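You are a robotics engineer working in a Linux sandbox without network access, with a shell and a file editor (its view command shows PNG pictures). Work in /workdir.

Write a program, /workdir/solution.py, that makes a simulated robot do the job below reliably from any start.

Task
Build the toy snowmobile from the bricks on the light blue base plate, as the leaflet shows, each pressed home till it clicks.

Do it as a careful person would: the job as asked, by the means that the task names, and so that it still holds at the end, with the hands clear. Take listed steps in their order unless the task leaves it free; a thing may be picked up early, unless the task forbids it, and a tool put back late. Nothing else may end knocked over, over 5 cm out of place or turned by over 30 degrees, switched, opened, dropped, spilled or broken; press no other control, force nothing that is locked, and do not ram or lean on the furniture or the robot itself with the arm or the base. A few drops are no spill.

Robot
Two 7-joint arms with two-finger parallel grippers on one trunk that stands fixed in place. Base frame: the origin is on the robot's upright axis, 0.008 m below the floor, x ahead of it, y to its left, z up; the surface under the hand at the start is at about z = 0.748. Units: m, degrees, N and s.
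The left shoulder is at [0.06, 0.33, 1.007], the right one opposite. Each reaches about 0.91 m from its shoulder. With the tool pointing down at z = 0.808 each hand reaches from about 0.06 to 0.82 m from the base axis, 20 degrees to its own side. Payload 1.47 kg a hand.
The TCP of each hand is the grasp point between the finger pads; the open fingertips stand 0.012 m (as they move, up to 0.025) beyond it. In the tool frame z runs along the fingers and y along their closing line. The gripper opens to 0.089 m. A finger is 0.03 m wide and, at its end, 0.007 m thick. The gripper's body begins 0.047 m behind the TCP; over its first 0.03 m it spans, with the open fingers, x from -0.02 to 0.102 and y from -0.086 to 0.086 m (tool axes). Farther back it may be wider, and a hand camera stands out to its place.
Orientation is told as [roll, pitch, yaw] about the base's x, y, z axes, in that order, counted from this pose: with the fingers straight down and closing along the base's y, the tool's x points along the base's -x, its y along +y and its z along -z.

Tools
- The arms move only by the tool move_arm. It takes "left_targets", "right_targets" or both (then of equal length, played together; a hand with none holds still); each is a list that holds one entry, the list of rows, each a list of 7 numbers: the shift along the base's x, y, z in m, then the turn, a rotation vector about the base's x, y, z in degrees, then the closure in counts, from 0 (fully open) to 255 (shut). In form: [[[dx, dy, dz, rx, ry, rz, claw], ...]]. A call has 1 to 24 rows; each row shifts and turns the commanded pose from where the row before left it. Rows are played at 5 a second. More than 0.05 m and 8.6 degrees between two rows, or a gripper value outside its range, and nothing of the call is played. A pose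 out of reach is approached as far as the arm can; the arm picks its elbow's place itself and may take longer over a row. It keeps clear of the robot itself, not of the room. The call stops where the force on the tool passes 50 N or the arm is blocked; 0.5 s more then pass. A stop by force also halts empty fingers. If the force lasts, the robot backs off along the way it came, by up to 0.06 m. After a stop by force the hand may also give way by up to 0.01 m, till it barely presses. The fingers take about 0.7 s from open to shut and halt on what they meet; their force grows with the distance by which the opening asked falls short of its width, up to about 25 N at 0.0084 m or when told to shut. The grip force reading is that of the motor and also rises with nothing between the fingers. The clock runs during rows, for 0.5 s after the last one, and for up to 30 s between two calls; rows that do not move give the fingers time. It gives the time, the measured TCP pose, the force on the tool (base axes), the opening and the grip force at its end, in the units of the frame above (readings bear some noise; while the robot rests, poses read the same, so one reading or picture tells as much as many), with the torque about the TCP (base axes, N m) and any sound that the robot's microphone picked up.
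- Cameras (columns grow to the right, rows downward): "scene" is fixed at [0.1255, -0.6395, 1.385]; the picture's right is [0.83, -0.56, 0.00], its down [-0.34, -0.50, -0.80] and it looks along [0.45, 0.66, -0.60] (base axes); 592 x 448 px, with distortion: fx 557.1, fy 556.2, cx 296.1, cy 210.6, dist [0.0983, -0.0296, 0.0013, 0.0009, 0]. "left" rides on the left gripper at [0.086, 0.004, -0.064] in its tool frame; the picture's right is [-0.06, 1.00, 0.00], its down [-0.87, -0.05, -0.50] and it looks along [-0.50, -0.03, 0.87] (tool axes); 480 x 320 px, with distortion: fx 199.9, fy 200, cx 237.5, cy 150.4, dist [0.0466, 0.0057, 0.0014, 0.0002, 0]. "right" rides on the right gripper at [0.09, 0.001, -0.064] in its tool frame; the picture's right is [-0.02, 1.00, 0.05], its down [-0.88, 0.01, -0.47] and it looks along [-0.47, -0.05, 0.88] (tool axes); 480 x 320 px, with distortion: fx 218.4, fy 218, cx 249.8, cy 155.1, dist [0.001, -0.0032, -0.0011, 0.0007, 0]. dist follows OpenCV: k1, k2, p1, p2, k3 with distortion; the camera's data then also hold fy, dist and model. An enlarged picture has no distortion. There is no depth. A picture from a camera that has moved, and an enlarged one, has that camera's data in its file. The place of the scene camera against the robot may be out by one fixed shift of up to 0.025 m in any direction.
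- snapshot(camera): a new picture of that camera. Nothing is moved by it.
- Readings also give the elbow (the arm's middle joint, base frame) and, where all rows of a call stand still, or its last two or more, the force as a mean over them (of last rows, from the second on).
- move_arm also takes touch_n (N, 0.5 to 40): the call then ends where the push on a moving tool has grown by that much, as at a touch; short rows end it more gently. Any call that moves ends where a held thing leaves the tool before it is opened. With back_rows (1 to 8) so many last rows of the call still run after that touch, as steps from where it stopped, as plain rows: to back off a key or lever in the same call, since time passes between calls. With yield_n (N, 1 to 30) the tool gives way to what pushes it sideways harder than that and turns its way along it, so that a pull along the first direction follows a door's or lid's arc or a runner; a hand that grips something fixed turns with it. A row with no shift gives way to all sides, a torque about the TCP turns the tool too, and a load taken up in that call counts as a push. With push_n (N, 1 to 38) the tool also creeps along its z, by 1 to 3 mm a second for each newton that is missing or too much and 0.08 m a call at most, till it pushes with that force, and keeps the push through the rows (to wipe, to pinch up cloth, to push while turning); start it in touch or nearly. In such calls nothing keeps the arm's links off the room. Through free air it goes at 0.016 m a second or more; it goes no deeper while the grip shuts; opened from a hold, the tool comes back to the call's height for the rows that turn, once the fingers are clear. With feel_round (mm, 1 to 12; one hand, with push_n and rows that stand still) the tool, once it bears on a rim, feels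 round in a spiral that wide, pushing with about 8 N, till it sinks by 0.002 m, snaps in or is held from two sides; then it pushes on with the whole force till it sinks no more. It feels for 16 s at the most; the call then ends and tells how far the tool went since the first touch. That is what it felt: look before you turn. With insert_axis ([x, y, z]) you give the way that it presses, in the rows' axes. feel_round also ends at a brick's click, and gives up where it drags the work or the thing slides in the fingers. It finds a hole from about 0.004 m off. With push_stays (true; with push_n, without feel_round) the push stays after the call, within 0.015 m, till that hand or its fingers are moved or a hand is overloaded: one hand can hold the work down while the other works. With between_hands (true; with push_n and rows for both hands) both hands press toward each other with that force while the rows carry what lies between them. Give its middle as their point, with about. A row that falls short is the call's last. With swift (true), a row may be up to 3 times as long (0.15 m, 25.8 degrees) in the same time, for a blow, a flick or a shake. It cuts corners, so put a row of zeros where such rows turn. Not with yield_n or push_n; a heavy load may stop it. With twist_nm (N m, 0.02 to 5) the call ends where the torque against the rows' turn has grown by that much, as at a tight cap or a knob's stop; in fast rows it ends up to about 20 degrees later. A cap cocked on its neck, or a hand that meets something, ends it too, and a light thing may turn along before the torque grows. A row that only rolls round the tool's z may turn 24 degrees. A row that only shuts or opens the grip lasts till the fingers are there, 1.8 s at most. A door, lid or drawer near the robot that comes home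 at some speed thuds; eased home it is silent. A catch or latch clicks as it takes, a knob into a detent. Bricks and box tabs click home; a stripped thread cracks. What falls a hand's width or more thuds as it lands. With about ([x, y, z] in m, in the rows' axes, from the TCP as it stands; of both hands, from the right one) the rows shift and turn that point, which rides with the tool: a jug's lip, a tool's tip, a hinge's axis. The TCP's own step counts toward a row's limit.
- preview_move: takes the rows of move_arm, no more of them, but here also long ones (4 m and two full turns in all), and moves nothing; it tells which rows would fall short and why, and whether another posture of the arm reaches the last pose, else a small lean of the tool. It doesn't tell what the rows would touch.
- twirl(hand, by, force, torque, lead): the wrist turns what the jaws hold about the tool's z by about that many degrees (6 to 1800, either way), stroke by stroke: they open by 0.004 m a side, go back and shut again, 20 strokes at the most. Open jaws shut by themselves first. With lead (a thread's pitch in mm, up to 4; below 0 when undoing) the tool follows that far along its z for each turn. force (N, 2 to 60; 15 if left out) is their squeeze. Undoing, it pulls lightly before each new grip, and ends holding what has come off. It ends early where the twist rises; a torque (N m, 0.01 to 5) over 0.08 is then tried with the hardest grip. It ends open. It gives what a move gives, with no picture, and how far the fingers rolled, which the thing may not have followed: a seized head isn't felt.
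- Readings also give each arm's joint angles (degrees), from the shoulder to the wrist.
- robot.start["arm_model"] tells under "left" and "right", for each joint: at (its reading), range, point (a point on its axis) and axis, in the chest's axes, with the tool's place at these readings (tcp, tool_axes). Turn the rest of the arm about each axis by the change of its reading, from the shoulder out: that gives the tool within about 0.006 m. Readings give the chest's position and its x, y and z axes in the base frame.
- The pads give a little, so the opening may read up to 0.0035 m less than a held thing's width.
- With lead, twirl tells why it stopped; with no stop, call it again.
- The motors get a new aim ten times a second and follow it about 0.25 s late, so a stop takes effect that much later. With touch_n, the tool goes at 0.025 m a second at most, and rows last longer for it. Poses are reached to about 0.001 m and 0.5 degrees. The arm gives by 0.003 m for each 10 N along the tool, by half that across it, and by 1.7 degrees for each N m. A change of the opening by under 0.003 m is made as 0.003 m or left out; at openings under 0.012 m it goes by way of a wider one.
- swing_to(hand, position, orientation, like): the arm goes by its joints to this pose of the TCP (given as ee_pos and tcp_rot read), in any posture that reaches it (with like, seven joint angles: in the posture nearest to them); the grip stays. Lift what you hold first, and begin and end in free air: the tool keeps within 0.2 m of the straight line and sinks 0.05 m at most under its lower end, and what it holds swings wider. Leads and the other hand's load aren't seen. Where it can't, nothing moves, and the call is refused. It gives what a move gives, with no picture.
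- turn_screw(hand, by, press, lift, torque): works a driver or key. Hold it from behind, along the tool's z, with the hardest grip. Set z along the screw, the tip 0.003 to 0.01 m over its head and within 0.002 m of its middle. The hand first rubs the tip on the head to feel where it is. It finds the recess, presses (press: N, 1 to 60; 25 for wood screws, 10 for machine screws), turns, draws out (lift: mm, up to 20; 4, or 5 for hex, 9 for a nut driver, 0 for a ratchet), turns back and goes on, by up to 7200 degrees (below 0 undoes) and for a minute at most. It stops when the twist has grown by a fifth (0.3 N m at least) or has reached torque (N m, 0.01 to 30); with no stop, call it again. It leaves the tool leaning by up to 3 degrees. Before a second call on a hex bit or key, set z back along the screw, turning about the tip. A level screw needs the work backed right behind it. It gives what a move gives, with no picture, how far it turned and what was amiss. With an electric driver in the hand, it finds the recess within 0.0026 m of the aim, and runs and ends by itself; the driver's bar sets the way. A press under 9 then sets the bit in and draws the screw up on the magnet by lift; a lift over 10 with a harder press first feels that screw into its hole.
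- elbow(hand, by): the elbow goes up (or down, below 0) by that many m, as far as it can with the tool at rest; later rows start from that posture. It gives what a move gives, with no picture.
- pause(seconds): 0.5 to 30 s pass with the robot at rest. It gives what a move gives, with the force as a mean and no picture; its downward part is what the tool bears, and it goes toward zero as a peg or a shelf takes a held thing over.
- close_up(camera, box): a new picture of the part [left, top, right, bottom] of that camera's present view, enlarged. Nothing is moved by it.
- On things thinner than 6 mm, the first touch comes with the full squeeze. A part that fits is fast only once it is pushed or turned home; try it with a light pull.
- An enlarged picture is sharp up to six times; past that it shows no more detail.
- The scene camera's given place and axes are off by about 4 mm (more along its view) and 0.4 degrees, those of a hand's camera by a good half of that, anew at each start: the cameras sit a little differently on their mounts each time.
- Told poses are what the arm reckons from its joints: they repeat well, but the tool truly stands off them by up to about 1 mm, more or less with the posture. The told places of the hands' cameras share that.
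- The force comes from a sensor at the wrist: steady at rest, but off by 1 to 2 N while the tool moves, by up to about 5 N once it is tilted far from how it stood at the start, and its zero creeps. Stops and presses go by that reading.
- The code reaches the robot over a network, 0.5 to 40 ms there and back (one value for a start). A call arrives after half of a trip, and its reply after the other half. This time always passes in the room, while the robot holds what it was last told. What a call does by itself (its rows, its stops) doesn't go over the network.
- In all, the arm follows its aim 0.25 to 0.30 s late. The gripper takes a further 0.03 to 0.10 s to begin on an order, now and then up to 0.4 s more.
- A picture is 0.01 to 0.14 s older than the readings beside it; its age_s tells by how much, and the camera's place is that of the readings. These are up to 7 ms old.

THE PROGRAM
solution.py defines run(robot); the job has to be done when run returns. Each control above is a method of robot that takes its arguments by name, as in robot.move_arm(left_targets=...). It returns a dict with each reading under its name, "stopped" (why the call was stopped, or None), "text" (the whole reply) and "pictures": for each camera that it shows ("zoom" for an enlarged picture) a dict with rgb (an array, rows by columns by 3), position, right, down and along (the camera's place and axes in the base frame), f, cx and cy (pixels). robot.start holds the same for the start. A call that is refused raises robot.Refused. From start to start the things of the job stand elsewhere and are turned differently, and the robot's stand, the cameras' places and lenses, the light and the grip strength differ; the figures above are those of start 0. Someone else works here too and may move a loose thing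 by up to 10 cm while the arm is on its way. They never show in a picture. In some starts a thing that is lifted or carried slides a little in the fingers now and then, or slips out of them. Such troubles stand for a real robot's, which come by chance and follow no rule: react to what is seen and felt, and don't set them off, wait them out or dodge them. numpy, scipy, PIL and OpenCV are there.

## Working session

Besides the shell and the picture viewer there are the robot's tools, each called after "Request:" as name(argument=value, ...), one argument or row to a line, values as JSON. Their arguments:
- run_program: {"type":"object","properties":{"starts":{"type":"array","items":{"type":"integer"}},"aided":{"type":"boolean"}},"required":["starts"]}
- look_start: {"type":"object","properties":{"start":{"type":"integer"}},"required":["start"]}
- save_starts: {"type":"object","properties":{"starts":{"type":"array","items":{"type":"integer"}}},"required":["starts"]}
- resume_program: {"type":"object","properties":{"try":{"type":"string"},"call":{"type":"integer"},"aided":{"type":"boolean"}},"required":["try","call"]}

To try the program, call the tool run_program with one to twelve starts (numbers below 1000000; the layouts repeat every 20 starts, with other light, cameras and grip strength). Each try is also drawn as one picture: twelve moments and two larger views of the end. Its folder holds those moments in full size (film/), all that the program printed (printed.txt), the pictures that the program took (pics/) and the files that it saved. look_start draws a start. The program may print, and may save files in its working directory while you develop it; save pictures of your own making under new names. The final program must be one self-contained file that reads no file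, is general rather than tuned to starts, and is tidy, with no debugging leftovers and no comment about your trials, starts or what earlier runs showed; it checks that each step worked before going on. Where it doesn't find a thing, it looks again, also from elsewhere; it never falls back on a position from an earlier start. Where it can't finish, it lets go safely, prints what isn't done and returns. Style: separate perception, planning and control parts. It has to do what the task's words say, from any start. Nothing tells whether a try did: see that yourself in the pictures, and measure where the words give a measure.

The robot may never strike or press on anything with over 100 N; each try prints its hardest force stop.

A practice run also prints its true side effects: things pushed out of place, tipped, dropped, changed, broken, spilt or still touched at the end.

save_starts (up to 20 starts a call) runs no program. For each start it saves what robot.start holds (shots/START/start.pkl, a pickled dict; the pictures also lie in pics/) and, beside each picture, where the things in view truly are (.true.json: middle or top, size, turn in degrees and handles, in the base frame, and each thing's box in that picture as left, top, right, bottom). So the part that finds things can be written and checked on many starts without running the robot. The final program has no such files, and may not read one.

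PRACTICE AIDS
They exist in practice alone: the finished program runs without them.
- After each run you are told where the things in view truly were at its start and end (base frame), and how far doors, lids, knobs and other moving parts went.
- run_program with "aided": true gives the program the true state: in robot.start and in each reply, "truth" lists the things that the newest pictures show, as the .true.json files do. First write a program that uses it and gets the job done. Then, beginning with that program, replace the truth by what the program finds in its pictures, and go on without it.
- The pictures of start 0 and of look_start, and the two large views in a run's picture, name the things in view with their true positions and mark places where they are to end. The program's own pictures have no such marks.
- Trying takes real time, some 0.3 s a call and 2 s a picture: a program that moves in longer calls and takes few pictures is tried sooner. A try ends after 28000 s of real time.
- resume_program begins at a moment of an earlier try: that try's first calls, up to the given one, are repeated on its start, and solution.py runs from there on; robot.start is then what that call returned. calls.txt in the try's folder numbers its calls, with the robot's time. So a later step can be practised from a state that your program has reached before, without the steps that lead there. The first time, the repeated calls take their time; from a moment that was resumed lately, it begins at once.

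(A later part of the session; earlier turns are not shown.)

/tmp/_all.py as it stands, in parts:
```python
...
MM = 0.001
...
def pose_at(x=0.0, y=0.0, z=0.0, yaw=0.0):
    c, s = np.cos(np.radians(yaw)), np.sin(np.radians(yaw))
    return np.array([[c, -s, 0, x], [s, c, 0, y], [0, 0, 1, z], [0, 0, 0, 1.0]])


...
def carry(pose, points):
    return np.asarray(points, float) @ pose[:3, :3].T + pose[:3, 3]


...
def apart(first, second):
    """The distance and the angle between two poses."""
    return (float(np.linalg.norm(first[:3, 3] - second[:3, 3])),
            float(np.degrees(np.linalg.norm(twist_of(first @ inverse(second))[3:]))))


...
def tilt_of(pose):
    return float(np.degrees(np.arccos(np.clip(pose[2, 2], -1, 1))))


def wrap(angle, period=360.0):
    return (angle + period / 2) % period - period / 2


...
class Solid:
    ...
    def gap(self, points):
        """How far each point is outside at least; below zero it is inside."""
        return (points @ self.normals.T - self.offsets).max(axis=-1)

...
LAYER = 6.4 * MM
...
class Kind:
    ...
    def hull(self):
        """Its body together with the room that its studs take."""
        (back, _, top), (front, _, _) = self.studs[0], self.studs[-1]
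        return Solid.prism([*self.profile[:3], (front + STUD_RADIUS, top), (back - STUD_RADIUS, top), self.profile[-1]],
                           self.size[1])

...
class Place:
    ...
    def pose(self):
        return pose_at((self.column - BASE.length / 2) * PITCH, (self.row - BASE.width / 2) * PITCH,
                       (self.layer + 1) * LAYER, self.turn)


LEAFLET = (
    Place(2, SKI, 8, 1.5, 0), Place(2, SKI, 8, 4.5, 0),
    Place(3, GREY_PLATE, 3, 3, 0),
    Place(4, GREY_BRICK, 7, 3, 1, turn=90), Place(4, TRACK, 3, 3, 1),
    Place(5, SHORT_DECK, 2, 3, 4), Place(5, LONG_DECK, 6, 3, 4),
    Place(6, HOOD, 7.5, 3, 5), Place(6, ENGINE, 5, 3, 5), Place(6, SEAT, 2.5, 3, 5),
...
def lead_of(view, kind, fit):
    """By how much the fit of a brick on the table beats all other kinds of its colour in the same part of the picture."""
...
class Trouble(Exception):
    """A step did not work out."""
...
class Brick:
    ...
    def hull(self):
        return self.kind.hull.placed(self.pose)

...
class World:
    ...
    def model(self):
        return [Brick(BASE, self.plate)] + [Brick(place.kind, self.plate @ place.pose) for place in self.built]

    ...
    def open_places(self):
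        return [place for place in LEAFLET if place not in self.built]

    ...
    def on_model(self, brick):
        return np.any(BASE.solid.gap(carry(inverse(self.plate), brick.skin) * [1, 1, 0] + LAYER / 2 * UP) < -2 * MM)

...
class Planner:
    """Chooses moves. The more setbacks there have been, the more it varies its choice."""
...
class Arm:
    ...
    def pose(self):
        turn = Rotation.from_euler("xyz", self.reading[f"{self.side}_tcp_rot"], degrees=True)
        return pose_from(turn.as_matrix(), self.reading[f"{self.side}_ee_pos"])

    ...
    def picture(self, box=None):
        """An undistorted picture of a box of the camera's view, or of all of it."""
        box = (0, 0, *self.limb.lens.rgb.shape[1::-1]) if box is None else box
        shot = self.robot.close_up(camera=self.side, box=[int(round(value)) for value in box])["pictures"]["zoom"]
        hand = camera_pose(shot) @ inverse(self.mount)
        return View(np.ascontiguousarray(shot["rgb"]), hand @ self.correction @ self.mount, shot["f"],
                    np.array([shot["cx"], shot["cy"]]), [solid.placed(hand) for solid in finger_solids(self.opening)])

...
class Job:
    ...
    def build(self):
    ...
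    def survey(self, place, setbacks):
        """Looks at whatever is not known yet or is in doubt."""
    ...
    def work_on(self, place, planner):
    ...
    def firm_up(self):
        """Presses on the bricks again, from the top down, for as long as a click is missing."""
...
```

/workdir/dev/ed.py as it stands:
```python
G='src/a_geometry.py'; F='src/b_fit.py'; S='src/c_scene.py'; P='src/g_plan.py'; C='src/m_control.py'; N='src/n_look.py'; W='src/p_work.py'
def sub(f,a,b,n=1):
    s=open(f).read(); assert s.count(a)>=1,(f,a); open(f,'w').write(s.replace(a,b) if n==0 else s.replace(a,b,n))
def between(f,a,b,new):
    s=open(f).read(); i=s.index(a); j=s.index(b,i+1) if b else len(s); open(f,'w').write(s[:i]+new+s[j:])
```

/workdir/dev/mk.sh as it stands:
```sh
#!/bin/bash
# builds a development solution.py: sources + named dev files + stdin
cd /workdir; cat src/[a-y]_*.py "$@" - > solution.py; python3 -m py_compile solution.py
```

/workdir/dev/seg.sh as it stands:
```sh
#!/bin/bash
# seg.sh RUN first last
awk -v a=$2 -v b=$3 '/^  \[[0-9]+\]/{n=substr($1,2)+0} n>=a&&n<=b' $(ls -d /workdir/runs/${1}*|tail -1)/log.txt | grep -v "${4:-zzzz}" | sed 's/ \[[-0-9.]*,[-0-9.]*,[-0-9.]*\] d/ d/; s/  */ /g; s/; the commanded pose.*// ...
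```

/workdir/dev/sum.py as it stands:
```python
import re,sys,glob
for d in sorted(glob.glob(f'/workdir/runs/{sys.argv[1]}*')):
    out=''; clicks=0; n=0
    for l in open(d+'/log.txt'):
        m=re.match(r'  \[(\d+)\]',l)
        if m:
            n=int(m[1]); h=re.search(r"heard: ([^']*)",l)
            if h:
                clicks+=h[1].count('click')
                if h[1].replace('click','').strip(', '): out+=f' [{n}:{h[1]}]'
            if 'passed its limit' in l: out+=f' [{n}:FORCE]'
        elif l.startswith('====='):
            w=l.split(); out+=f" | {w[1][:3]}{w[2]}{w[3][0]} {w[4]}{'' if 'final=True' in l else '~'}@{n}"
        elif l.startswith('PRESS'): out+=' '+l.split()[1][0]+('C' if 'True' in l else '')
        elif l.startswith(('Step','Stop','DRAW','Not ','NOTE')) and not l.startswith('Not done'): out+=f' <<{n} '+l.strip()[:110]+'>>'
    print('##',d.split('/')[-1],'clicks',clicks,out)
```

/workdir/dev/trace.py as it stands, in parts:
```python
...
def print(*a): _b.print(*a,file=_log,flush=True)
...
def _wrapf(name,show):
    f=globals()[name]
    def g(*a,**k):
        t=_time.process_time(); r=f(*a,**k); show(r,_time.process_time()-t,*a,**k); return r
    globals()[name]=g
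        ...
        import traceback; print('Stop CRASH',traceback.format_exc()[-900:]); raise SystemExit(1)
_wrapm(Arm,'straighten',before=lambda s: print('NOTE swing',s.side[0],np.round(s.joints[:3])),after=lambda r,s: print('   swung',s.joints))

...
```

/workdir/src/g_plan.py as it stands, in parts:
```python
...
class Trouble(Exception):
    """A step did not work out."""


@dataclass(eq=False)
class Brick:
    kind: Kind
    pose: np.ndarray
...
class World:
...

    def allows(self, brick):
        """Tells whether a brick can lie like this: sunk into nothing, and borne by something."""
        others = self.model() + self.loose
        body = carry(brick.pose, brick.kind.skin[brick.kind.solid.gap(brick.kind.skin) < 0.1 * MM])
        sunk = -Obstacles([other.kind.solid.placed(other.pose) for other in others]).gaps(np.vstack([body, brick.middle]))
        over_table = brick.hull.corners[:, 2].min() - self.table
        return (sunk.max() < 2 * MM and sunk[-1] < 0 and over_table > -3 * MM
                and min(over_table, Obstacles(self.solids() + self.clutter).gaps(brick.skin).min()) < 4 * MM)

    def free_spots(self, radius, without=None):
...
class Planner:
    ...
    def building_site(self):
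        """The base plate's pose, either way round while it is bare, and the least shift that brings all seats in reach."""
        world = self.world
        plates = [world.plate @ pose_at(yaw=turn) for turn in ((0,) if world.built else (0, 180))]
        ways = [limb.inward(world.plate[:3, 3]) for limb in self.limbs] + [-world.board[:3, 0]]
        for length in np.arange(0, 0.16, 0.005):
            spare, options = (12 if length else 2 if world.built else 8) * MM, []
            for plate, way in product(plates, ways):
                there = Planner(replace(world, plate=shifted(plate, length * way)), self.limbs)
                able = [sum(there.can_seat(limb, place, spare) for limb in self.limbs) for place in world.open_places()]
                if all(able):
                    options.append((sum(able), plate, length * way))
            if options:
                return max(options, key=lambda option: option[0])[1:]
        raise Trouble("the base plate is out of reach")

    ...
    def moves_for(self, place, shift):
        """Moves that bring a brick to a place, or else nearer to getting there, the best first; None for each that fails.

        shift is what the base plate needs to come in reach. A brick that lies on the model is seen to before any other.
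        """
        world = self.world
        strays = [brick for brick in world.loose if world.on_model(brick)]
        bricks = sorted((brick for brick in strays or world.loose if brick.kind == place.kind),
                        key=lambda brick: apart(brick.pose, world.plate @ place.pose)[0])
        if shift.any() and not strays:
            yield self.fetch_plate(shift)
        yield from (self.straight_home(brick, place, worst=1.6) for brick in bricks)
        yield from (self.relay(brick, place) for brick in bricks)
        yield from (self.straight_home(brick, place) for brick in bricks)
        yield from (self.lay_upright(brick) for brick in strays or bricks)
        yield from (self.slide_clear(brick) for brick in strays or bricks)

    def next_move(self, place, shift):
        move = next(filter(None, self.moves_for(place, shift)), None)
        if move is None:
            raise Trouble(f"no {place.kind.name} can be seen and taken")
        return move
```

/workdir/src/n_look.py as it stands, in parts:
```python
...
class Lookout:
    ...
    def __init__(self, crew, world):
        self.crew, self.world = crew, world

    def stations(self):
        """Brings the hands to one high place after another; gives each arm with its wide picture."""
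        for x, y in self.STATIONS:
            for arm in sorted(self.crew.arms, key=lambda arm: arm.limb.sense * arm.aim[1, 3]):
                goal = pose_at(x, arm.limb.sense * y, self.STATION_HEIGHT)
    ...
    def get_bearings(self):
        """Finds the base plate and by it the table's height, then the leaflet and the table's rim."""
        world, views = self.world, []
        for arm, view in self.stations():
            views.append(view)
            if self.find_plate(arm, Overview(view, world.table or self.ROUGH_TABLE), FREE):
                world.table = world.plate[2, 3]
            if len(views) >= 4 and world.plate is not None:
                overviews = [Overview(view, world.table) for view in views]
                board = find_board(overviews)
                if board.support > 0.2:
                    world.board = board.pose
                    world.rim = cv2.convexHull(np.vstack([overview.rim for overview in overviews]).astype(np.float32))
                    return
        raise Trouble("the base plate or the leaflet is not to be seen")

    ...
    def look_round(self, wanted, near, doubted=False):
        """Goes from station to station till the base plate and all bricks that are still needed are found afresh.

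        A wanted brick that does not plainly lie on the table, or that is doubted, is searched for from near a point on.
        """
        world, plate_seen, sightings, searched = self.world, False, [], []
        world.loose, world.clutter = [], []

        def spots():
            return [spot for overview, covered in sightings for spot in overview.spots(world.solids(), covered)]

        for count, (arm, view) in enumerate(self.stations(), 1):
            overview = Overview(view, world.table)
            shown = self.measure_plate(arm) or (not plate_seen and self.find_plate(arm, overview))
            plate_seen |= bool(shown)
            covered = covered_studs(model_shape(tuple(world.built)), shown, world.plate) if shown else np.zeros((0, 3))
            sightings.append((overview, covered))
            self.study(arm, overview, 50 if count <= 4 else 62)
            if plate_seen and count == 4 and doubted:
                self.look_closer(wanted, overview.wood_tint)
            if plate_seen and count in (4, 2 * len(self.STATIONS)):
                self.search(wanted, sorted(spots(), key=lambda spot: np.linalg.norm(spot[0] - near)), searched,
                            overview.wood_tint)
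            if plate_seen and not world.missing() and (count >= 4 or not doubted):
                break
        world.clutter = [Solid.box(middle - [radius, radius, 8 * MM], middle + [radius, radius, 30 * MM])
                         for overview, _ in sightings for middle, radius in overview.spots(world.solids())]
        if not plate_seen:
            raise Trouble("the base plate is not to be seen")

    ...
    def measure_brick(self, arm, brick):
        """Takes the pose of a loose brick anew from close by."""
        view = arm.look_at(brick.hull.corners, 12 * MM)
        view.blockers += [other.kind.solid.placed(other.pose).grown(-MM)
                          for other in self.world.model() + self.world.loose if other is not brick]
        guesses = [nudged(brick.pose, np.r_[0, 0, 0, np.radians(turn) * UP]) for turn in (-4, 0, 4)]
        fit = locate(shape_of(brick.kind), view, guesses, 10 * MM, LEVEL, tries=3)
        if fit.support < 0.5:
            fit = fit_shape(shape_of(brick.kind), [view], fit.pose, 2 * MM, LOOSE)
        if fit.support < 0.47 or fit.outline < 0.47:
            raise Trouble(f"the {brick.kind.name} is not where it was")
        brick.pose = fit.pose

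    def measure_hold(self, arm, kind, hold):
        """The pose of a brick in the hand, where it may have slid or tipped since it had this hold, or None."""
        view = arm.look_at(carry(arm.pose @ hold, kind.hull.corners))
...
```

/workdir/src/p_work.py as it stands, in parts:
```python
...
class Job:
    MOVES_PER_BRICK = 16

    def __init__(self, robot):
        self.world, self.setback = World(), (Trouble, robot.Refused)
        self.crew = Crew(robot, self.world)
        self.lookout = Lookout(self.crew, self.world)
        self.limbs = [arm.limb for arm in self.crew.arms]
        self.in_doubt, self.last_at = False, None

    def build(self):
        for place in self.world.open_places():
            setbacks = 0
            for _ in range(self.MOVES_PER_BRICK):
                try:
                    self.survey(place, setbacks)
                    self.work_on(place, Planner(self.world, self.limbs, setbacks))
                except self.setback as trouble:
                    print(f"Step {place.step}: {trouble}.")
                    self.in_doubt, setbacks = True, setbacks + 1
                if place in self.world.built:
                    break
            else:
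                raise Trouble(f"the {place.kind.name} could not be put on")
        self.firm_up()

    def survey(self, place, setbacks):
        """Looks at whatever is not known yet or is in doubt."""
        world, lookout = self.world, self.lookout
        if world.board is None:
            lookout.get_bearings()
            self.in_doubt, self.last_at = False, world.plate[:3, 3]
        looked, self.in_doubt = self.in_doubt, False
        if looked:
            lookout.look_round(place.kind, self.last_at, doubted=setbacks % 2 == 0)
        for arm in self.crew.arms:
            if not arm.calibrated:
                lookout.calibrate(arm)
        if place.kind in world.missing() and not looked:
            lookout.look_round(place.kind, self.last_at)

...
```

```bash
cd /workdir && cat > /tmp/e.py <<'E'
exec(open('dev/ed.py').read())
sub(P,'''    """A step did not work out."""
''','''    """A step did not work out."""


class Impasse(Trouble):
    """By what has been seen, there is no step to try."""
''')
sub(P,'''    def allows(self, brick):''','''    def stuck(self, brick):
        """Tells whether a brick is pressed home where it does not belong; to lift it would be to lift the model."""
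        seats = [self.plate @ place.pose for place in self.open_places() if place.kind == brick.kind]
        return (self.on_model(brick) and tilt_of(brick.pose) < 3 and abs(wrap(brick.pose[2, 3] - self.table, LAYER)) < MM
                and all(apart(brick.pose, seat)[0] > 5 * MM for seat in seats))

    def allows(self, brick):''')
sub(P,'''        return (sunk.max() < 2 * MM and sunk[-1] < 0 and over_table > -3 * MM
''','''        return (sunk.max() < 2 * MM and sunk[-1] < 0 and over_table > -3 * MM
                and all(brick.hull.gap(other.middle) > 0 for other in self.loose)
''')
sub(P,'''        if shift.any() and not strays:
''','''        if any(map(world.stuck, strays)):
            raise Impasse("a brick sits fast in a wrong place")
        if shift.any() and not strays:
''')
sub(P,'raise Trouble(f"no {place.kind.name} can be seen and taken")','raise Impasse(f"no {place.kind.name} can be seen and taken")')
sub(P,'raise Trouble("the base plate is out of reach")','raise Impasse("the base plate is out of reach")')
sub(N,'raise Trouble("the base plate is not to be seen")','raise Impasse("the base plate is not to be seen")')
sub(N,'raise Trouble("the base plate or the leaflet is not to be seen")','raise Impasse("the base plate or the leaflet is not to be seen")')
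sub(N,'''        self.crew, self.world = crew, world

    def stations(self):
        """Brings the hands to one high place after another; gives each arm with its wide picture."""
        for x, y in self.STATIONS:
''','''        self.crew, self.world, self.rounds = crew, world, 0

    def stations(self):
        """Brings the hands to one high place after another, each round a little differently; gives their wide pictures."""
        self.rounds += 1
        for x, y in self.STATIONS + carry(pose_at(yaw=137.5 * self.rounds), [0.02 * (self.rounds > 2), 0, 0])[:2]:
''')
sub(N,'''            raise Trouble(f"the {brick.kind.name} is not where it was")
        brick.pose = fit.pose
''','''            raise Trouble(f"the {brick.kind.name} is not where it was")
        if not self.world.on_model(brick) and lead_of(view, brick.kind, fit) < -10:
            raise Trouble(f"another brick was taken for the {brick.kind.name}")
        brick.pose = fit.pose
''')
between(W,'    def build(self):','    def survey','''    def build(self):
        for place in LEAFLET:
            self.fill(place)
        self.firm_up()

    def fill(self, place):
        """Looks and moves in turns till the brick for a place is on."""
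        setbacks = impasses = 0
        for _ in range(self.MOVES_PER_BRICK):
            try:
                self.survey(place, setbacks)
                self.work_on(place, Planner(self.world, self.limbs, setbacks))
            except self.setback as trouble:
                print(f"Step {place.step}: {trouble}.")
                self.in_doubt, setbacks, impasses = True, setbacks + 1, impasses + isinstance(trouble, Impasse)
            if place in self.world.built:
                return
            if impasses == self.IMPASSES_PER_BRICK:
                break
        raise Trouble(f"the {place.kind.name} could not be put on")

''')
sub(W,'    MOVES_PER_BRICK = 16\n','    MOVES_PER_BRICK, IMPASSES_PER_BRICK = 16, 4\n')
E
python3 /tmp/e.py; cat >> dev/trace.py <<'E'
_wrapf('lead_of',lambda r,t,v,k,f: print('NOTE' if r<20 else '  ',f'lead {r:.0f} {k.name}'))
E
sed -i "s/before=lambda s: print('NOTE swing'/before=lambda s: print('  swing'/" dev/trace.py
dev/mk.sh dev/trace.py </dev/null
```

```text
(no output)
```

Request:
run_program(
  starts=[27,23,25,28,29,38],
)

```text
start 27: the program ran to its end; ended at 931 s after 610 calls; force stops 0; side effects: none; picture: runs/027_start27/film.png
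truly, at the start (base frame, m): light blue base plate middle [0.691, -0.023, 0.738], turned -86.0 degrees; black one-by-four building plate middle [0.685, 0.267, 0.738], turned -120.0 degrees; black one-by-four building plate middle [0.619, -0.079, 0.738], turned 84.0 degrees; grey two-by-four building plate middle [0.63, 0.252, 0.738], turned 78.0 degrees; black two-by-four brick middle [0.508, -0.024, 0.745], turned 57.0 degrees; grey two-by-four brick middle [0.745, 0.126, 0.745], turned 92.0 degrees; red two-by-six building plate middle [0.542, 0.21, 0.738], turned -82.0 degrees; red two-by-two building plate middle [0.656, -0.197, 0.738], turned 107.0 degrees; black two-by-three brick middle [0.486, 0.185, 0.745], turned -68.0 degrees; red two-by-two brick middle [0.595, 0.006, 0.745], turned 130.0 degrees; red two-by-three sloped brick middle [0.59, 0.111, 0.745], turned -145.0 degrees; white two-by-two sloped brick middle [0.607, -0.307, 0.745], turned 89.0 degrees; green two-by-two brick middle [0.72, 0.2, 0.745], turned 81.0 degrees; yellow two-by-two brick middle [0.686, -0.331, 0.745], turned -82.0 degrees
truly, at the end (base frame, m): light blue base plate middle [0.661, -0.021, 0.738], turned -85.0 degrees; black one-by-four building plate middle [0.633, 0.025, 0.745], turned -85.0 degrees; black one-by-four building plate middle [0.68, 0.029, 0.745], turned 95.0 degrees; grey two-by-four building plate middle [0.664, -0.052, 0.745], turned 95.0 degrees; black two-by-four brick middle [0.664, -0.052, 0.758], turned 95.0 degrees; grey two-by-four brick middle [0.658, 0.011, 0.758], turned 5.0 degrees; red two-by-six building plate middle [0.66, -0.005, 0.77], turned -85.0 degrees; red two-by-two building plate middle [0.666, -0.068, 0.77], turned 95.0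 degrees; black two-by-three brick middle [0.665, -0.06, 0.783], turned -85.0 degrees; red two-by-two brick middle [0.661, -0.021, 0.783], turned 95.0 degrees; red two-by-three sloped brick middle [0.657, 0.019, 0.783], turned 95.0 degrees; white two-by-two sloped brick middle [0.66, -0.005, 0.802], turned 95.0 degrees; green two-by-two brick middle [0.664, -0.053, 0.802], turned 95.0 degrees; yellow two-by-two brick middle [0.664, -0.053, 0.822], turned -85.0 degrees; white peg tub middle [0.533, -0.56, 0.751], turned -125.0 degrees

start 23: the program ran to its end; ended at 1151 s after 683 calls; force stops 0; side effects: none; picture: runs/027_start23/film.png
truly, at the start (base frame, m): light blue base plate middle [0.616, 0.009, 0.738], turned -50.0 degrees; black one-by-four building plate middle [0.492, 0.299, 0.738], turned 74.0 degrees; black one-by-four building plate middle [0.574, 0.239, 0.738], turned -93.0 degrees; grey two-by-four building plate middle [0.682, 0.369, 0.738], turned -54.0 degrees; black two-by-four brick middle [0.624, -0.285, 0.744], turned 63.0 degrees; grey two-by-four brick middle [0.536, 0.177, 0.744], turned 169.0 degrees; red two-by-six building plate middle [0.692, -0.143, 0.738], turned 77.0 degrees; red two-by-two building plate middle [0.592, -0.181, 0.738], turned 132.0 degrees; black two-by-three brick middle [0.77, 0.255, 0.744], turned -72.0 degrees; red two-by-two brick middle [0.634, 0.129, 0.744], turned 71.0 degrees; red two-by-three sloped brick middle [0.487, 0.099, 0.744], turned -171.0 degrees; white two-by-two sloped brick middle [0.718, 0.184, 0.744], turned 107.0 degrees; green two-by-two brick middle [0.75, -0.271, 0.744], turned 106.0 degrees; yellow two-by-two brick middle [0.477, -0.235, 0.744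], turned -51.0 degrees
truly, at the end (base frame, m): light blue base plate middle [0.603, 0.009, 0.738], turned -56.0 degrees; black one-by-four building plate middle [0.557, 0.036, 0.744], turned 124.0 degrees; black one-by-four building plate middle [0.596, 0.063, 0.744], turned -56.0 degrees; grey two-by-four building plate middle [0.621, -0.017, 0.744], turned -56.0 degrees; black two-by-four brick middle [0.621, -0.017, 0.757], turned 124.0 degrees; grey two-by-four brick middle [0.585, 0.036, 0.757], turned -146.0 degrees; red two-by-six building plate middle [0.594, 0.023, 0.77], turned 124.0 degrees; red two-by-two building plate middle [0.63, -0.03, 0.77], turned 124.0 degrees; black two-by-three brick middle [0.626, -0.024, 0.782], turned -56.0 degrees; red two-by-two brick middle [0.603, 0.009, 0.782], turned 34.0 degrees; red two-by-three sloped brick middle [0.581, 0.042, 0.782], turned 124.0 degrees; white two-by-two sloped brick middle [0.594, 0.023, 0.802], turned 124.0 degrees; green two-by-two brick middle [0.621, -0.017, 0.802], turned 124.0 degrees; yellow two-by-two brick middle [0.621, -0.017, 0.821], turned -56.0 degrees; white peg tub middle [0.496, -0.529, 0.752], turned -110.0 degrees; yellow peg middle [0.607, -0.56, 0.74], turned -99.0 degrees

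start 25: the program ran to its end; ended at 862 s after 657 calls; force stops 1, the hardest at 53 N; side effects: none; picture: runs/027_start25/film.png
truly, at the start (base frame, m): light blue base plate middle [0.424, -0.075, 0.749], turned -129.0 degrees; black one-by-four building plate middle [0.446, 0.235, 0.749], turned -97.0 degrees; black one-by-four building plate middle [0.3, 0.144, 0.749], turned -80.0 degrees; grey two-by-four building plate middle [0.37, 0.132, 0.749], turned 109.0 degrees; black two-by-four brick middle [0.563, -0.371, 0.755], turned 96.0 degrees; grey two-by-four brick middle [0.614, 0.102, 0.755], turned 102.0 degrees; red two-by-six building plate middle [0.494, -0.21, 0.749], turned 84.0 degrees; red two-by-two building plate middle [0.34, -0.253, 0.749], turned 106.0 degrees; black two-by-three brick middle [0.347, 0.058, 0.755], turned -159.0 degrees; red two-by-two brick middle [0.497, -0.349, 0.755], turned 94.0 degrees; red two-by-three sloped brick middle [0.442, 0.078, 0.755], turned 73.0 degrees; white two-by-two sloped brick middle [0.7, 0.117, 0.755], turned 69.0 degrees; green two-by-two brick middle [0.504, 0.145, 0.755], turned 97.0 degrees; yellow two-by-two brick middle [0.616, -0.068, 0.755], turned -66.0 degrees; white peg tub middle [0.395, -0.614, 0.763], turned -89.0 degrees; leaflet middle [0.801, -0.163, 0.876], turned -95.0 degrees
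truly, at the end (base frame, m): light blue base plate middle [0.408, -0.077, 0.749], turned -129.0 degrees; black one-by-four building plate middle [0.42, -0.024, 0.755], turned -129.0 degrees; black one-by-four building plate middle [0.457, -0.054, 0.755], turned -129.0 degrees; grey two-by-four building plate middle [0.388, -0.101, 0.755], turned 51.0 degrees; black two-by-four brick middle [0.388, -0.101, 0.768], turned 51.0 degrees; grey two-by-four brick middle [0.429, -0.052, 0.768], turned 141.0 degrees; red two-by-six building plate middle [0.418, -0.064, 0.781], turned 51.0 degrees; red two-by-two building plate middle [0.378, -0.114, 0.781], turned 141.0 degrees; black two-by-three brick middle [0.383, -0.108, 0.793], turned -129.0 degrees; red two-by-two brick middle [0.408, -0.077, 0.793], turned 141.0 degrees; red two-by-three sloped brick middle [0.433, -0.045, 0.793], turned 51.0 degrees; white two-by-two sloped brick middle [0.418, -0.064, 0.813], turned 51.0 degrees; green two-by-two brick middle [0.388, -0.101, 0.813], turned 51.0 degrees; yellow two-by-two brick middle [0.388, -0.101, 0.832], turned -39.0 degrees; white peg tub middle [0.395, -0.614, 0.763], turned -89.0 degrees; yellow peg middle [0.567, -0.634, 0.751], turned -45.0 degrees

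start 28: the program ran to its end; ended at 822 s after 604 calls; force stops 0; side effects: none; picture: runs/027_start28/film.png
truly, at the start (base frame, m): light blue base plate middle [0.669, -0.198, 0.751], turned 68.0 degrees; black one-by-four building plate middle [0.541, -0.169, 0.751], turned -119.0 degrees; black one-by-four building plate middle [0.644, 0.295, 0.751], turned -60.0 degrees; grey two-by-four building plate middle [0.602, 0.177, 0.751], turned 62.0 degrees; black two-by-four brick middle [0.497, -0.001, 0.757], turned -63.0 degrees; grey two-by-four brick middle [0.419, -0.194, 0.757], turned -90.0 degrees; red two-by-six building plate middle [0.441, 0.135, 0.751], turned 93.0 degrees; red two-by-two building plate middle [0.473, -0.289, 0.751], turned 81.0 degrees; black two-by-three brick middle [0.402, -0.341, 0.757], turned 3.0 degrees; red two-by-two brick middle [0.57, 0.108, 0.757], turned 69.0 degrees; red two-by-three sloped brick middle [0.633, 0.018, 0.757], turned -89.0 degrees; white two-by-two sloped brick middle [0.511, 0.116, 0.757], turned 46.0 degrees; green two-by-two brick middle [0.808, 0.136, 0.757], turned 91.0 degrees; yellow two-by-two brick middle [0.798, 0.073, 0.757], turned -106.0 degrees
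truly, at the end (base frame, m): light blue base plate middle [0.657, -0.257, 0.751], turned 66.0 degrees; black one-by-four building plate middle [0.699, -0.222, 0.757], turned -114.0 degrees; black one-by-four building plate middle [0.655, -0.203, 0.757], turned -114.0 degrees; grey two-by-four building plate middle [0.644, -0.286, 0.757], turned 66.0 degrees; black two-by-four brick middle [0.644, -0.286, 0.77], turned -114.0 degrees; grey two-by-four brick middle [0.67, -0.227, 0.77], turned -24.0 degrees; red two-by-six building plate middle [0.664, -0.242, 0.783], turned 66.0 degrees; red two-by-two building plate middle [0.638, -0.3, 0.783], turned 66.0 degrees; black two-by-three brick middle [0.641, -0.293, 0.796], turned 66.0 degrees; red two-by-two brick middle [0.657, -0.256, 0.796], turned 66.0 degrees; red two-by-three sloped brick middle [0.673, -0.22, 0.796], turned 66.0 degrees; white two-by-two sloped brick middle [0.664, -0.242, 0.815], turned 66.0 degrees; green two-by-two brick middle [0.644, -0.286, 0.815], turned 66.0 degrees; yellow two-by-two brick middle [0.644, -0.286, 0.834], turned -114.0 degrees; white peg tub middle [0.407, -0.62, 0.765], turned -96.0 degrees

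start 29: the program ran to its end; ended at 847 s after 575 calls; force stops 0; side effects: none; picture: runs/027_start29/film.png
truly, at the start (base frame, m): light blue base plate middle [0.669, -0.009, 0.749], turned 91.0 degrees; black one-by-four building plate middle [0.482, 0.266, 0.749], turned 129.0 degrees; black one-by-four building plate middle [0.697, -0.243, 0.749], turned 101.0 degrees; grey two-by-four building plate middle [0.615, 0.327, 0.749], turned -42.0 degrees; black two-by-four brick middle [0.532, -0.048, 0.755], turned 78.0 degrees; grey two-by-four brick middle [0.687, 0.235, 0.755], turned 101.0 degrees; red two-by-six building plate middle [0.551, 0.227, 0.749], turned -98.0 degrees; red two-by-two building plate middle [0.628, -0.291, 0.749], turned 130.0 degrees; black two-by-three brick middle [0.721, 0.135, 0.755], turned -109.0 degrees; red two-by-two brick middle [0.516, 0.113, 0.755], turned 72.0 degrees; red two-by-three sloped brick middle [0.552, -0.229, 0.755], turned -71.0 degrees; white two-by-two sloped brick middle [0.661, 0.129, 0.755], turned 85.0 degrees; green two-by-two brick middle [0.633, 0.18, 0.755], turned 75.0 degrees; yellow two-by-two brick middle [0.553, -0.33, 0.755], turned -93.0 degrees
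truly, at the end (base frame, m): light blue base plate middle [0.653, -0.006, 0.749], turned 90.0 degrees; black one-by-four building plate middle [0.677, 0.042, 0.755], turned 90.0 degrees; black one-by-four building plate middle [0.629, 0.043, 0.755], turned 90.0 degrees; grey two-by-four building plate middle [0.652, -0.038, 0.755], turned -90.0 degrees; black two-by-four brick middle [0.652, -0.038, 0.768], turned 90.0 degrees; grey two-by-four brick middle [0.653, 0.026, 0.768], turned 0.0 degrees; red two-by-six building plate middle [0.653, 0.01, 0.781], turned -90.0 degrees; black two-by-three brick middle [0.652, -0.046, 0.794], turned -90.0 degrees; red two-by-two brick middle [0.653, -0.006, 0.794], turned 90.0 degrees; red two-by-three sloped brick middle [0.653, 0.034, 0.794], turned 90.0 degrees; white two-by-two sloped brick middle [0.653, 0.01, 0.813], turned 90.0 degrees; green two-by-two brick middle [0.652, -0.038, 0.813], turned 90.0 degrees; yellow two-by-two brick middle [0.652, -0.037, 0.832], turned -90.0 degrees; white peg tub middle [0.568, -0.611, 0.764], turned -135.0 degrees

start 38: the program ran to its end; ended at 824 s after 534 calls; force stops 0; side effects: none; picture: runs/027_start38/film.png
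truly, at the start (base frame, m): light blue base plate middle [0.686, 0.043, 0.746], turned -3.0 degrees; black one-by-four building plate middle [0.456, 0.237, 0.746], turned 132.0 degrees; black one-by-four building plate middle [0.659, 0.358, 0.746], turned -83.0 degrees; grey two-by-four building plate middle [0.499, -0.091, 0.746], turned 82.0 degrees; black two-by-four brick middle [0.491, 0.068, 0.752], turned -32.0 degrees; grey two-by-four brick middle [0.745, 0.293, 0.752], turned 103.0 degrees; red two-by-six building plate middle [0.517, 0.221, 0.746], turned -79.0 degrees; red two-by-two building plate middle [0.513, -0.21, 0.746], turned 99.0 degrees; black two-by-three brick middle [0.767, 0.373, 0.752], turned -66.0 degrees; red two-by-two brick middle [0.49, -0.296, 0.752], turned 84.0 degrees; red two-by-three sloped brick middle [0.671, -0.261, 0.752], turned 58.0 degrees; white two-by-two sloped brick middle [0.817, 0.206, 0.752], turned 52.0 degrees; green two-by-two brick middle [0.603, 0.386, 0.752], turned 108.0 degrees; yellow two-by-two brick middle [0.589, 0.244, 0.752], turned -104.0 degrees
truly, at the end (base frame, m): light blue base plate middle [0.645, 0.061, 0.746], turned 1.0 degrees; black one-by-four building plate middle [0.597, 0.085, 0.752], turned -179.0 degrees; black one-by-four building plate middle [0.597, 0.037, 0.752], turned -179.0 degrees; grey two-by-four building plate middle [0.677, 0.062, 0.752], turned -179.0 degrees; black two-by-four brick middle [0.677, 0.062, 0.765], turned 1.0 degrees; grey two-by-four brick middle [0.613, 0.061, 0.765], turned 91.0 degrees; red two-by-six building plate middle [0.629, 0.061, 0.778], turned -179.0 degrees; red two-by-two building plate middle [0.693, 0.062, 0.778], turned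 91.0 degrees; black two-by-three brick middle [0.685, 0.062, 0.791], turned -179.0 degrees; red two-by-two brick middle [0.645, 0.061, 0.791], turned 90.0 degrees; red two-by-three sloped brick middle [0.605, 0.061, 0.791], turned -180.0 degrees; white two-by-two sloped brick middle [0.629, 0.061, 0.81], turned -179.0 degrees; green two-by-two brick middle [0.677, 0.062, 0.81], turned 91.0 degrees; yellow two-by-two brick middle [0.677, 0.062, 0.829], turned -89.0 degrees
```

```bash
cd /workdir && python3 dev/sum.py 027 | cut -c1-2500
```

```text
## 027_start23 clicks 13  | bla1x4p L@74 g tC | bla1x4p L@114 g tC | gre2x4p L@150 g tC | gre2x4b L@188 gC | bla2x4b R@210 gC | red2x2p R@238 gC | red2x6p R@272 g tC | red2x3s L@311 gC | red2x2b L@334 gC | bla2x3b L@358 gC | gre2x2b R@383 gC | whi2x2s L@409 g <<443 NOTE unseen>> <<447 Step 7: the white 2x2 slope is not on its seat.>> <<475 NOTE ex#115 h62 tilt6 s0.64 133s>> | whi2x2s L@475 <<480 NOTE unseen>> <<485 Step 7: the white 2x2 slope is not on its seat.>> <<514 NOTE ex#133 h63 tilt6 s0.65 128s>> | whi2x2s L@514 <<519 NOTE unseen>> <<524 Step 7: the white 2x2 slope is not on its seat.>> <<553 NOTE ex#151 h62 tilt6 s0.64 139s>> | whi2x2s L@553 <<558 NOTE unseen>> <<563 Step 7: the white 2x2 slope is not on its seat.>> <<594 NOTE ex#171 h62 tilt6 s0.65 134s>> | whi2x2s R@594 <<598 NOTE unseen>> <<603 Step 7: the white 2x2 slope is not on its seat.>> <<630 NOTE ex#189 h63 tilt6 s0.54 129s>> | whi2x2s L@630 gC | yel2x2b R@655 gC
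## 027_start25 clicks 13  | bla1x4p L@62 g tC | bla1x4p L@103 g tC | gre2x4p L@139 g [181:FORCE] tC | gre2x4b L@184 gC | bla2x4b R@222 gC | red2x2p R@249 g t g <<345 Step 5: the red 2x2 plate has come off its studs.>> <<359 NOTE lead 12 white 2x2 slope>> <<380 NOTE ex#90 h37 tilt1 s0.86 17s>> | red2x2p R@380 gC | red2x6p R@407 g tC | red2x3s L@452 gC | red2x2b R@475 gC | bla2x3b R@502 gC | gre2x2b L@527 gC | whi2x2s R~@558 <<558 NOTE tilt 139>49 lean 60>30 w32>> <<566 Step 7: the white 2x2 slope is not where it was.>> | whi2x2s L@573 gC | yel2x2b R@600 g tC
## 027_start27 clicks 13  <<52 NOTE lead -136 red 2x2 plate>> | red2x2b L~@64 <<64 NOTE tilt 0>0 lean 0>0 w32>> | bla1x4p R~@84 <<84 NOTE tilt 0>0 lean 0>0 w16>> <<97 DRAW light blue base plate R [-15.   1.] tilt 0>> | bla1x4p L@142 g tC | bla1x4p L@178 g tC | gre2x4p L~@221 <<221 NOTE tilt 0>0 lean 0>0 w32>> | gre2x4p R@234 g tC | gre2x4b L@281 gC | bla2x4b R@309 gC | red2x2p R@337 g tC | red2x6p L@388 g tC | red2x3s L@428 gC | red2x2b R@449 gC | bla2x3b R@476 gC | gre2x2b L@502 gC | whi2x2s R@537 gC | yel2x2b R@563 g tC
## 027_start28 clicks 13  | bla1x4p R@71 g tC | bla1x4p L~@119 <<119 NOTE tilt 0>0 lean 0>0 w16>> | bla1x4p R@133 g tC | gre2x4p L~@186 <<186 NOTE tilt 0>0 lean 0>0 w32>> | gre2x4p R@200 g tC | gre2x4b R@234 gC | bla2x4b R@265 g tC | red2x2p R@301 g tC | red2x6p R@338 g tC | red2x3s R@376 gC | red2x2b R@405 gC | bla2x3b R@439 <<442 NOTE lead 4 black 2x3 brick>> gC | gre2x2b L~@464 <<464 NOTE tilt 0>0 lean 22>22 w32>> | gre2x2b R@478 gC | whi2x2s R@517 gC | yel2x2b L~@541 <<541 NOTE tilt 0>0 lean 22>22 w32>> | yel2x2b R@557 g gC
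## 027_start29 clicks 13  | bla1x4p L@62 g t <<122 Step 2: the black 1x4 plate does not sit in the hand as it did.>> <<161 NOTE ex#64 h11 tilt3 s0.69 24s>> | bla1x4p L@161 tC | bla1x4p R@177 g tC | gre2x4p L@217 g tC | gre2x4b L@256 gC | bla2x4b R@278 gC | red2x2p R@304 g tC | red2x6p L@341 g tC | red2x3s R@382 gC | red2x2b L@421 gC | bla2x3b L@448 g gC | gre2x2b L@502 gC | whi2x2s L@528 gC | yel2x2b R@549 gC
## 027_start38 clicks 13  <<69 DRAW light blue base plate L [-32.  15.] tilt 0>> | bla1x4p L@120 g tC | bla1x4p L@151 g tC | gre2x4p L@195 g tC | gre2x4b L@235 gC | bla2x4b L@259 gC | red2x2p L@285 gC | red2x6p L@310 g tC | red2x3s R@370 gC | red2x2b R@396 gC | bla2x3b L@418 gC | gre2x2b L@451 gC | whi2x2s L~@475 <<475 NOTE tilt 0>0 lean 22>22 w32>> | whi2x2s L@489 gC | yel2x2b L@511 gC
```

```bash
cd /workdir && ls runs/027_start23 | grep -v pkl; dev/seg.sh 027_start23 415 447; grep "  plate" runs/027_start28/log.txt | cut -c1-40 | awk 'NR%6==1' | tr '\n' ' '
```

```text
calls.txt
film
film.png
log.txt
pics
printed.txt
solution.py
 [415] l [718.5 182.2 791. ] d[-0.4 0.4 0. ] F[0.0,0.3,-0.4] w47.6 
 [416] l [718.4 182.2 760.3] d[-0.5 0.4 -0.7] F[0.0,0.2,-0.4] w47.6 {'touch_n': 4} 
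 [417] l [718.6 182.1 760.7] d[-0.3 0.3 -0.3] F[0.0,0.2,-0.4] w31.6 
 [418] l [596. 17.6 852.1] d[-0.5 -0.2 -0.2] F[0.1,0.3,-0.6] w31.6 
loc#99 1 [ 3.95 0.45 -28.8 ] [-0.13 0.78 0.04] s0.56 o0.61 n193 0.1s
loc#100 12 [604.79 9.04 732.85] [ -0.03 0.05 129.82] s0.84 o0.86 n1846 0.2s
 plate [604.8 9.04 732.83] [ -0.04 0.08 129.82] s0.84 o0.86 n1847 moved 1.6
 [421] l [597.2 18.3 852. ] d[-0.4 -0. -0.1] F[-0.1,0.0,-0.5] w31.6 
 [422] l [596.9 18.4 824.6] d[-0.7 0.1 0.1] F[0.0,0.2,-0.6] w31.6 {'touch_n': 4} 
 [423] l [597.7 18. 824.5] d[-0.6 -0.2 0.1] F[0.0,0.1,-0.5] w31.6 
 [424] l [597.7 18. 824.5] d[-0.5 -0.4 0.1] F[0.0,0.3,-0.4] w31.6 
 [425] l [597.6 18. 824.5] d[-0.5 -0.6 0.1] F[-0.1,0.3,-0.5] w31.6 
 [426] l [598.2 19. 824.9] d[0.1 0.2 0.5] F[0.0,0.1,-0.5] w31.6 
 [427] l [596.5 18.5 824.2] d[-1.2 0.1 0.1] F[0.0,0.2,-0.4] w31.6 
 [428] l [597.3 18. 822.4] d[-0.4 -0.4 0. ] F[0.1,0.3,0.0] w31.6 {'touch_n': 2} STOP 
 [429] l [597.2 18.1 823.2] d[-0.5 -0.3 -0.7] F[-0.3,0.5,-0.7] w31.6 
 [430] l [597.7 19.2 825.1] d[-0.4 0.6 -0.1] F[0.0,0.3,-0.5] w31.6 
 [431] l [597.2 17.6 825.6] d[-0.8 -0.4 0.8] F[0.1,0.3,-0.4] w31.6 
 [432] l [597.4 19.1 823.7] d[-0.8 0.7 -0.4] F[0.0,0.3,-0.4] w31.6 
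 [433] l [597.5 17.6 824.5] d[-0.8 -0.3 -0.1] F[0.1,0.2,-0.7] w31.6 
 [434] l [597.6 17.7 824.1] d[-0.7 -0.6 -0.5] F[0.0,0.3,-0.5] w31.6 
 [435] l [598.1 17.9 822.1] d[-0.2 -0.4 0. ] F[0.0,0.0,-0.1] w31.6 {'touch_n': 2} STOP 
 off [-0.57 -0.15 3.14] [ 0.06 -0.12 -0.22] None
 [436] l [597.8 17.9 822.1] d[ 2.6 -1.5 8.7] F[-1.6,1.6,11.9] w31.6 
 [437] l [597.8 18. 822.1] d[ 4.3 -2.3 14. ] F[0.0,0.2,16.8] w31.6 
 [438] l [597.8 17.9 822.1] d[ 5.7 -3.2 18.3] F[0.0,0.3,21.4] w31.6 
 [439] l [598. 18. 822.1] d[ 7. -3.7 21.8] F[-1.5,1.6,26.1] w31.6 
 [440] l [597.8 18.1 822.1] d[ 8. -4.2 25.3] F[-0.6,1.0,30.4] w31.6 
 [441] l [597.5 18.1 821.8] d[-0.3 -0. -0.3] F[-0.2,0.3,-0.8] w31.6 
PRESS grip False
 [442] l [597.3 17.9 823. ] d[-0.5 -0.2 0.9] F[0.0,0.0,-0.5] w39.7 
 [443] l [596.8 18.1 857.8] d[-1. -0. 0.7] F[-0.1,0.1,-0.5] w39.7 
loc#101 12 [608.66 10.98 732.99] [ -0.03 0.04 128.78] s0.84 o0.85 n1720 0.2s
 plate [608.68 10.98 732.99] [ -0.05 0.06 128.78] s0.84 o0.85 n1720 moved 4.3
loc#102 1 [596.21 22.19 794.77] [ -0.04 -0.55 132.46] s0.29 o0.30 n309 0.1s
NOTE unseen
 [446] l [596.8 18.2 857.7] d[-1. 0.1 0.6] F[-0.1,0.2,-0.5] w39.7 
 [447] l [597.1 17.8 892.2] d[-0.7 -0.3 0.1] F[-0.1,0.3,-0.5] w39.7 
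Step 7: the white 2x2 slope is not on its seat.
   plate [ 668.67 -199.78  747.58] [-0.1    plate [ 663.47 -199.78  747.83] [-0.0    plate [ 671.45 -197.26  747.26] [-0.1    plate [ 658.81 -268.76  744.83] [-0.0    plate [ 656.64 -269.53  745.18] [ 0.     plate [ 655.84 -265.64  745.44] [-0.     plate [ 655.35 -263.47  745.03] [-0.0    plate [ 656.18 -260.16  744.99] [-0.0    plate [ 655.19 -255.97  745.18] [-0.0 
```

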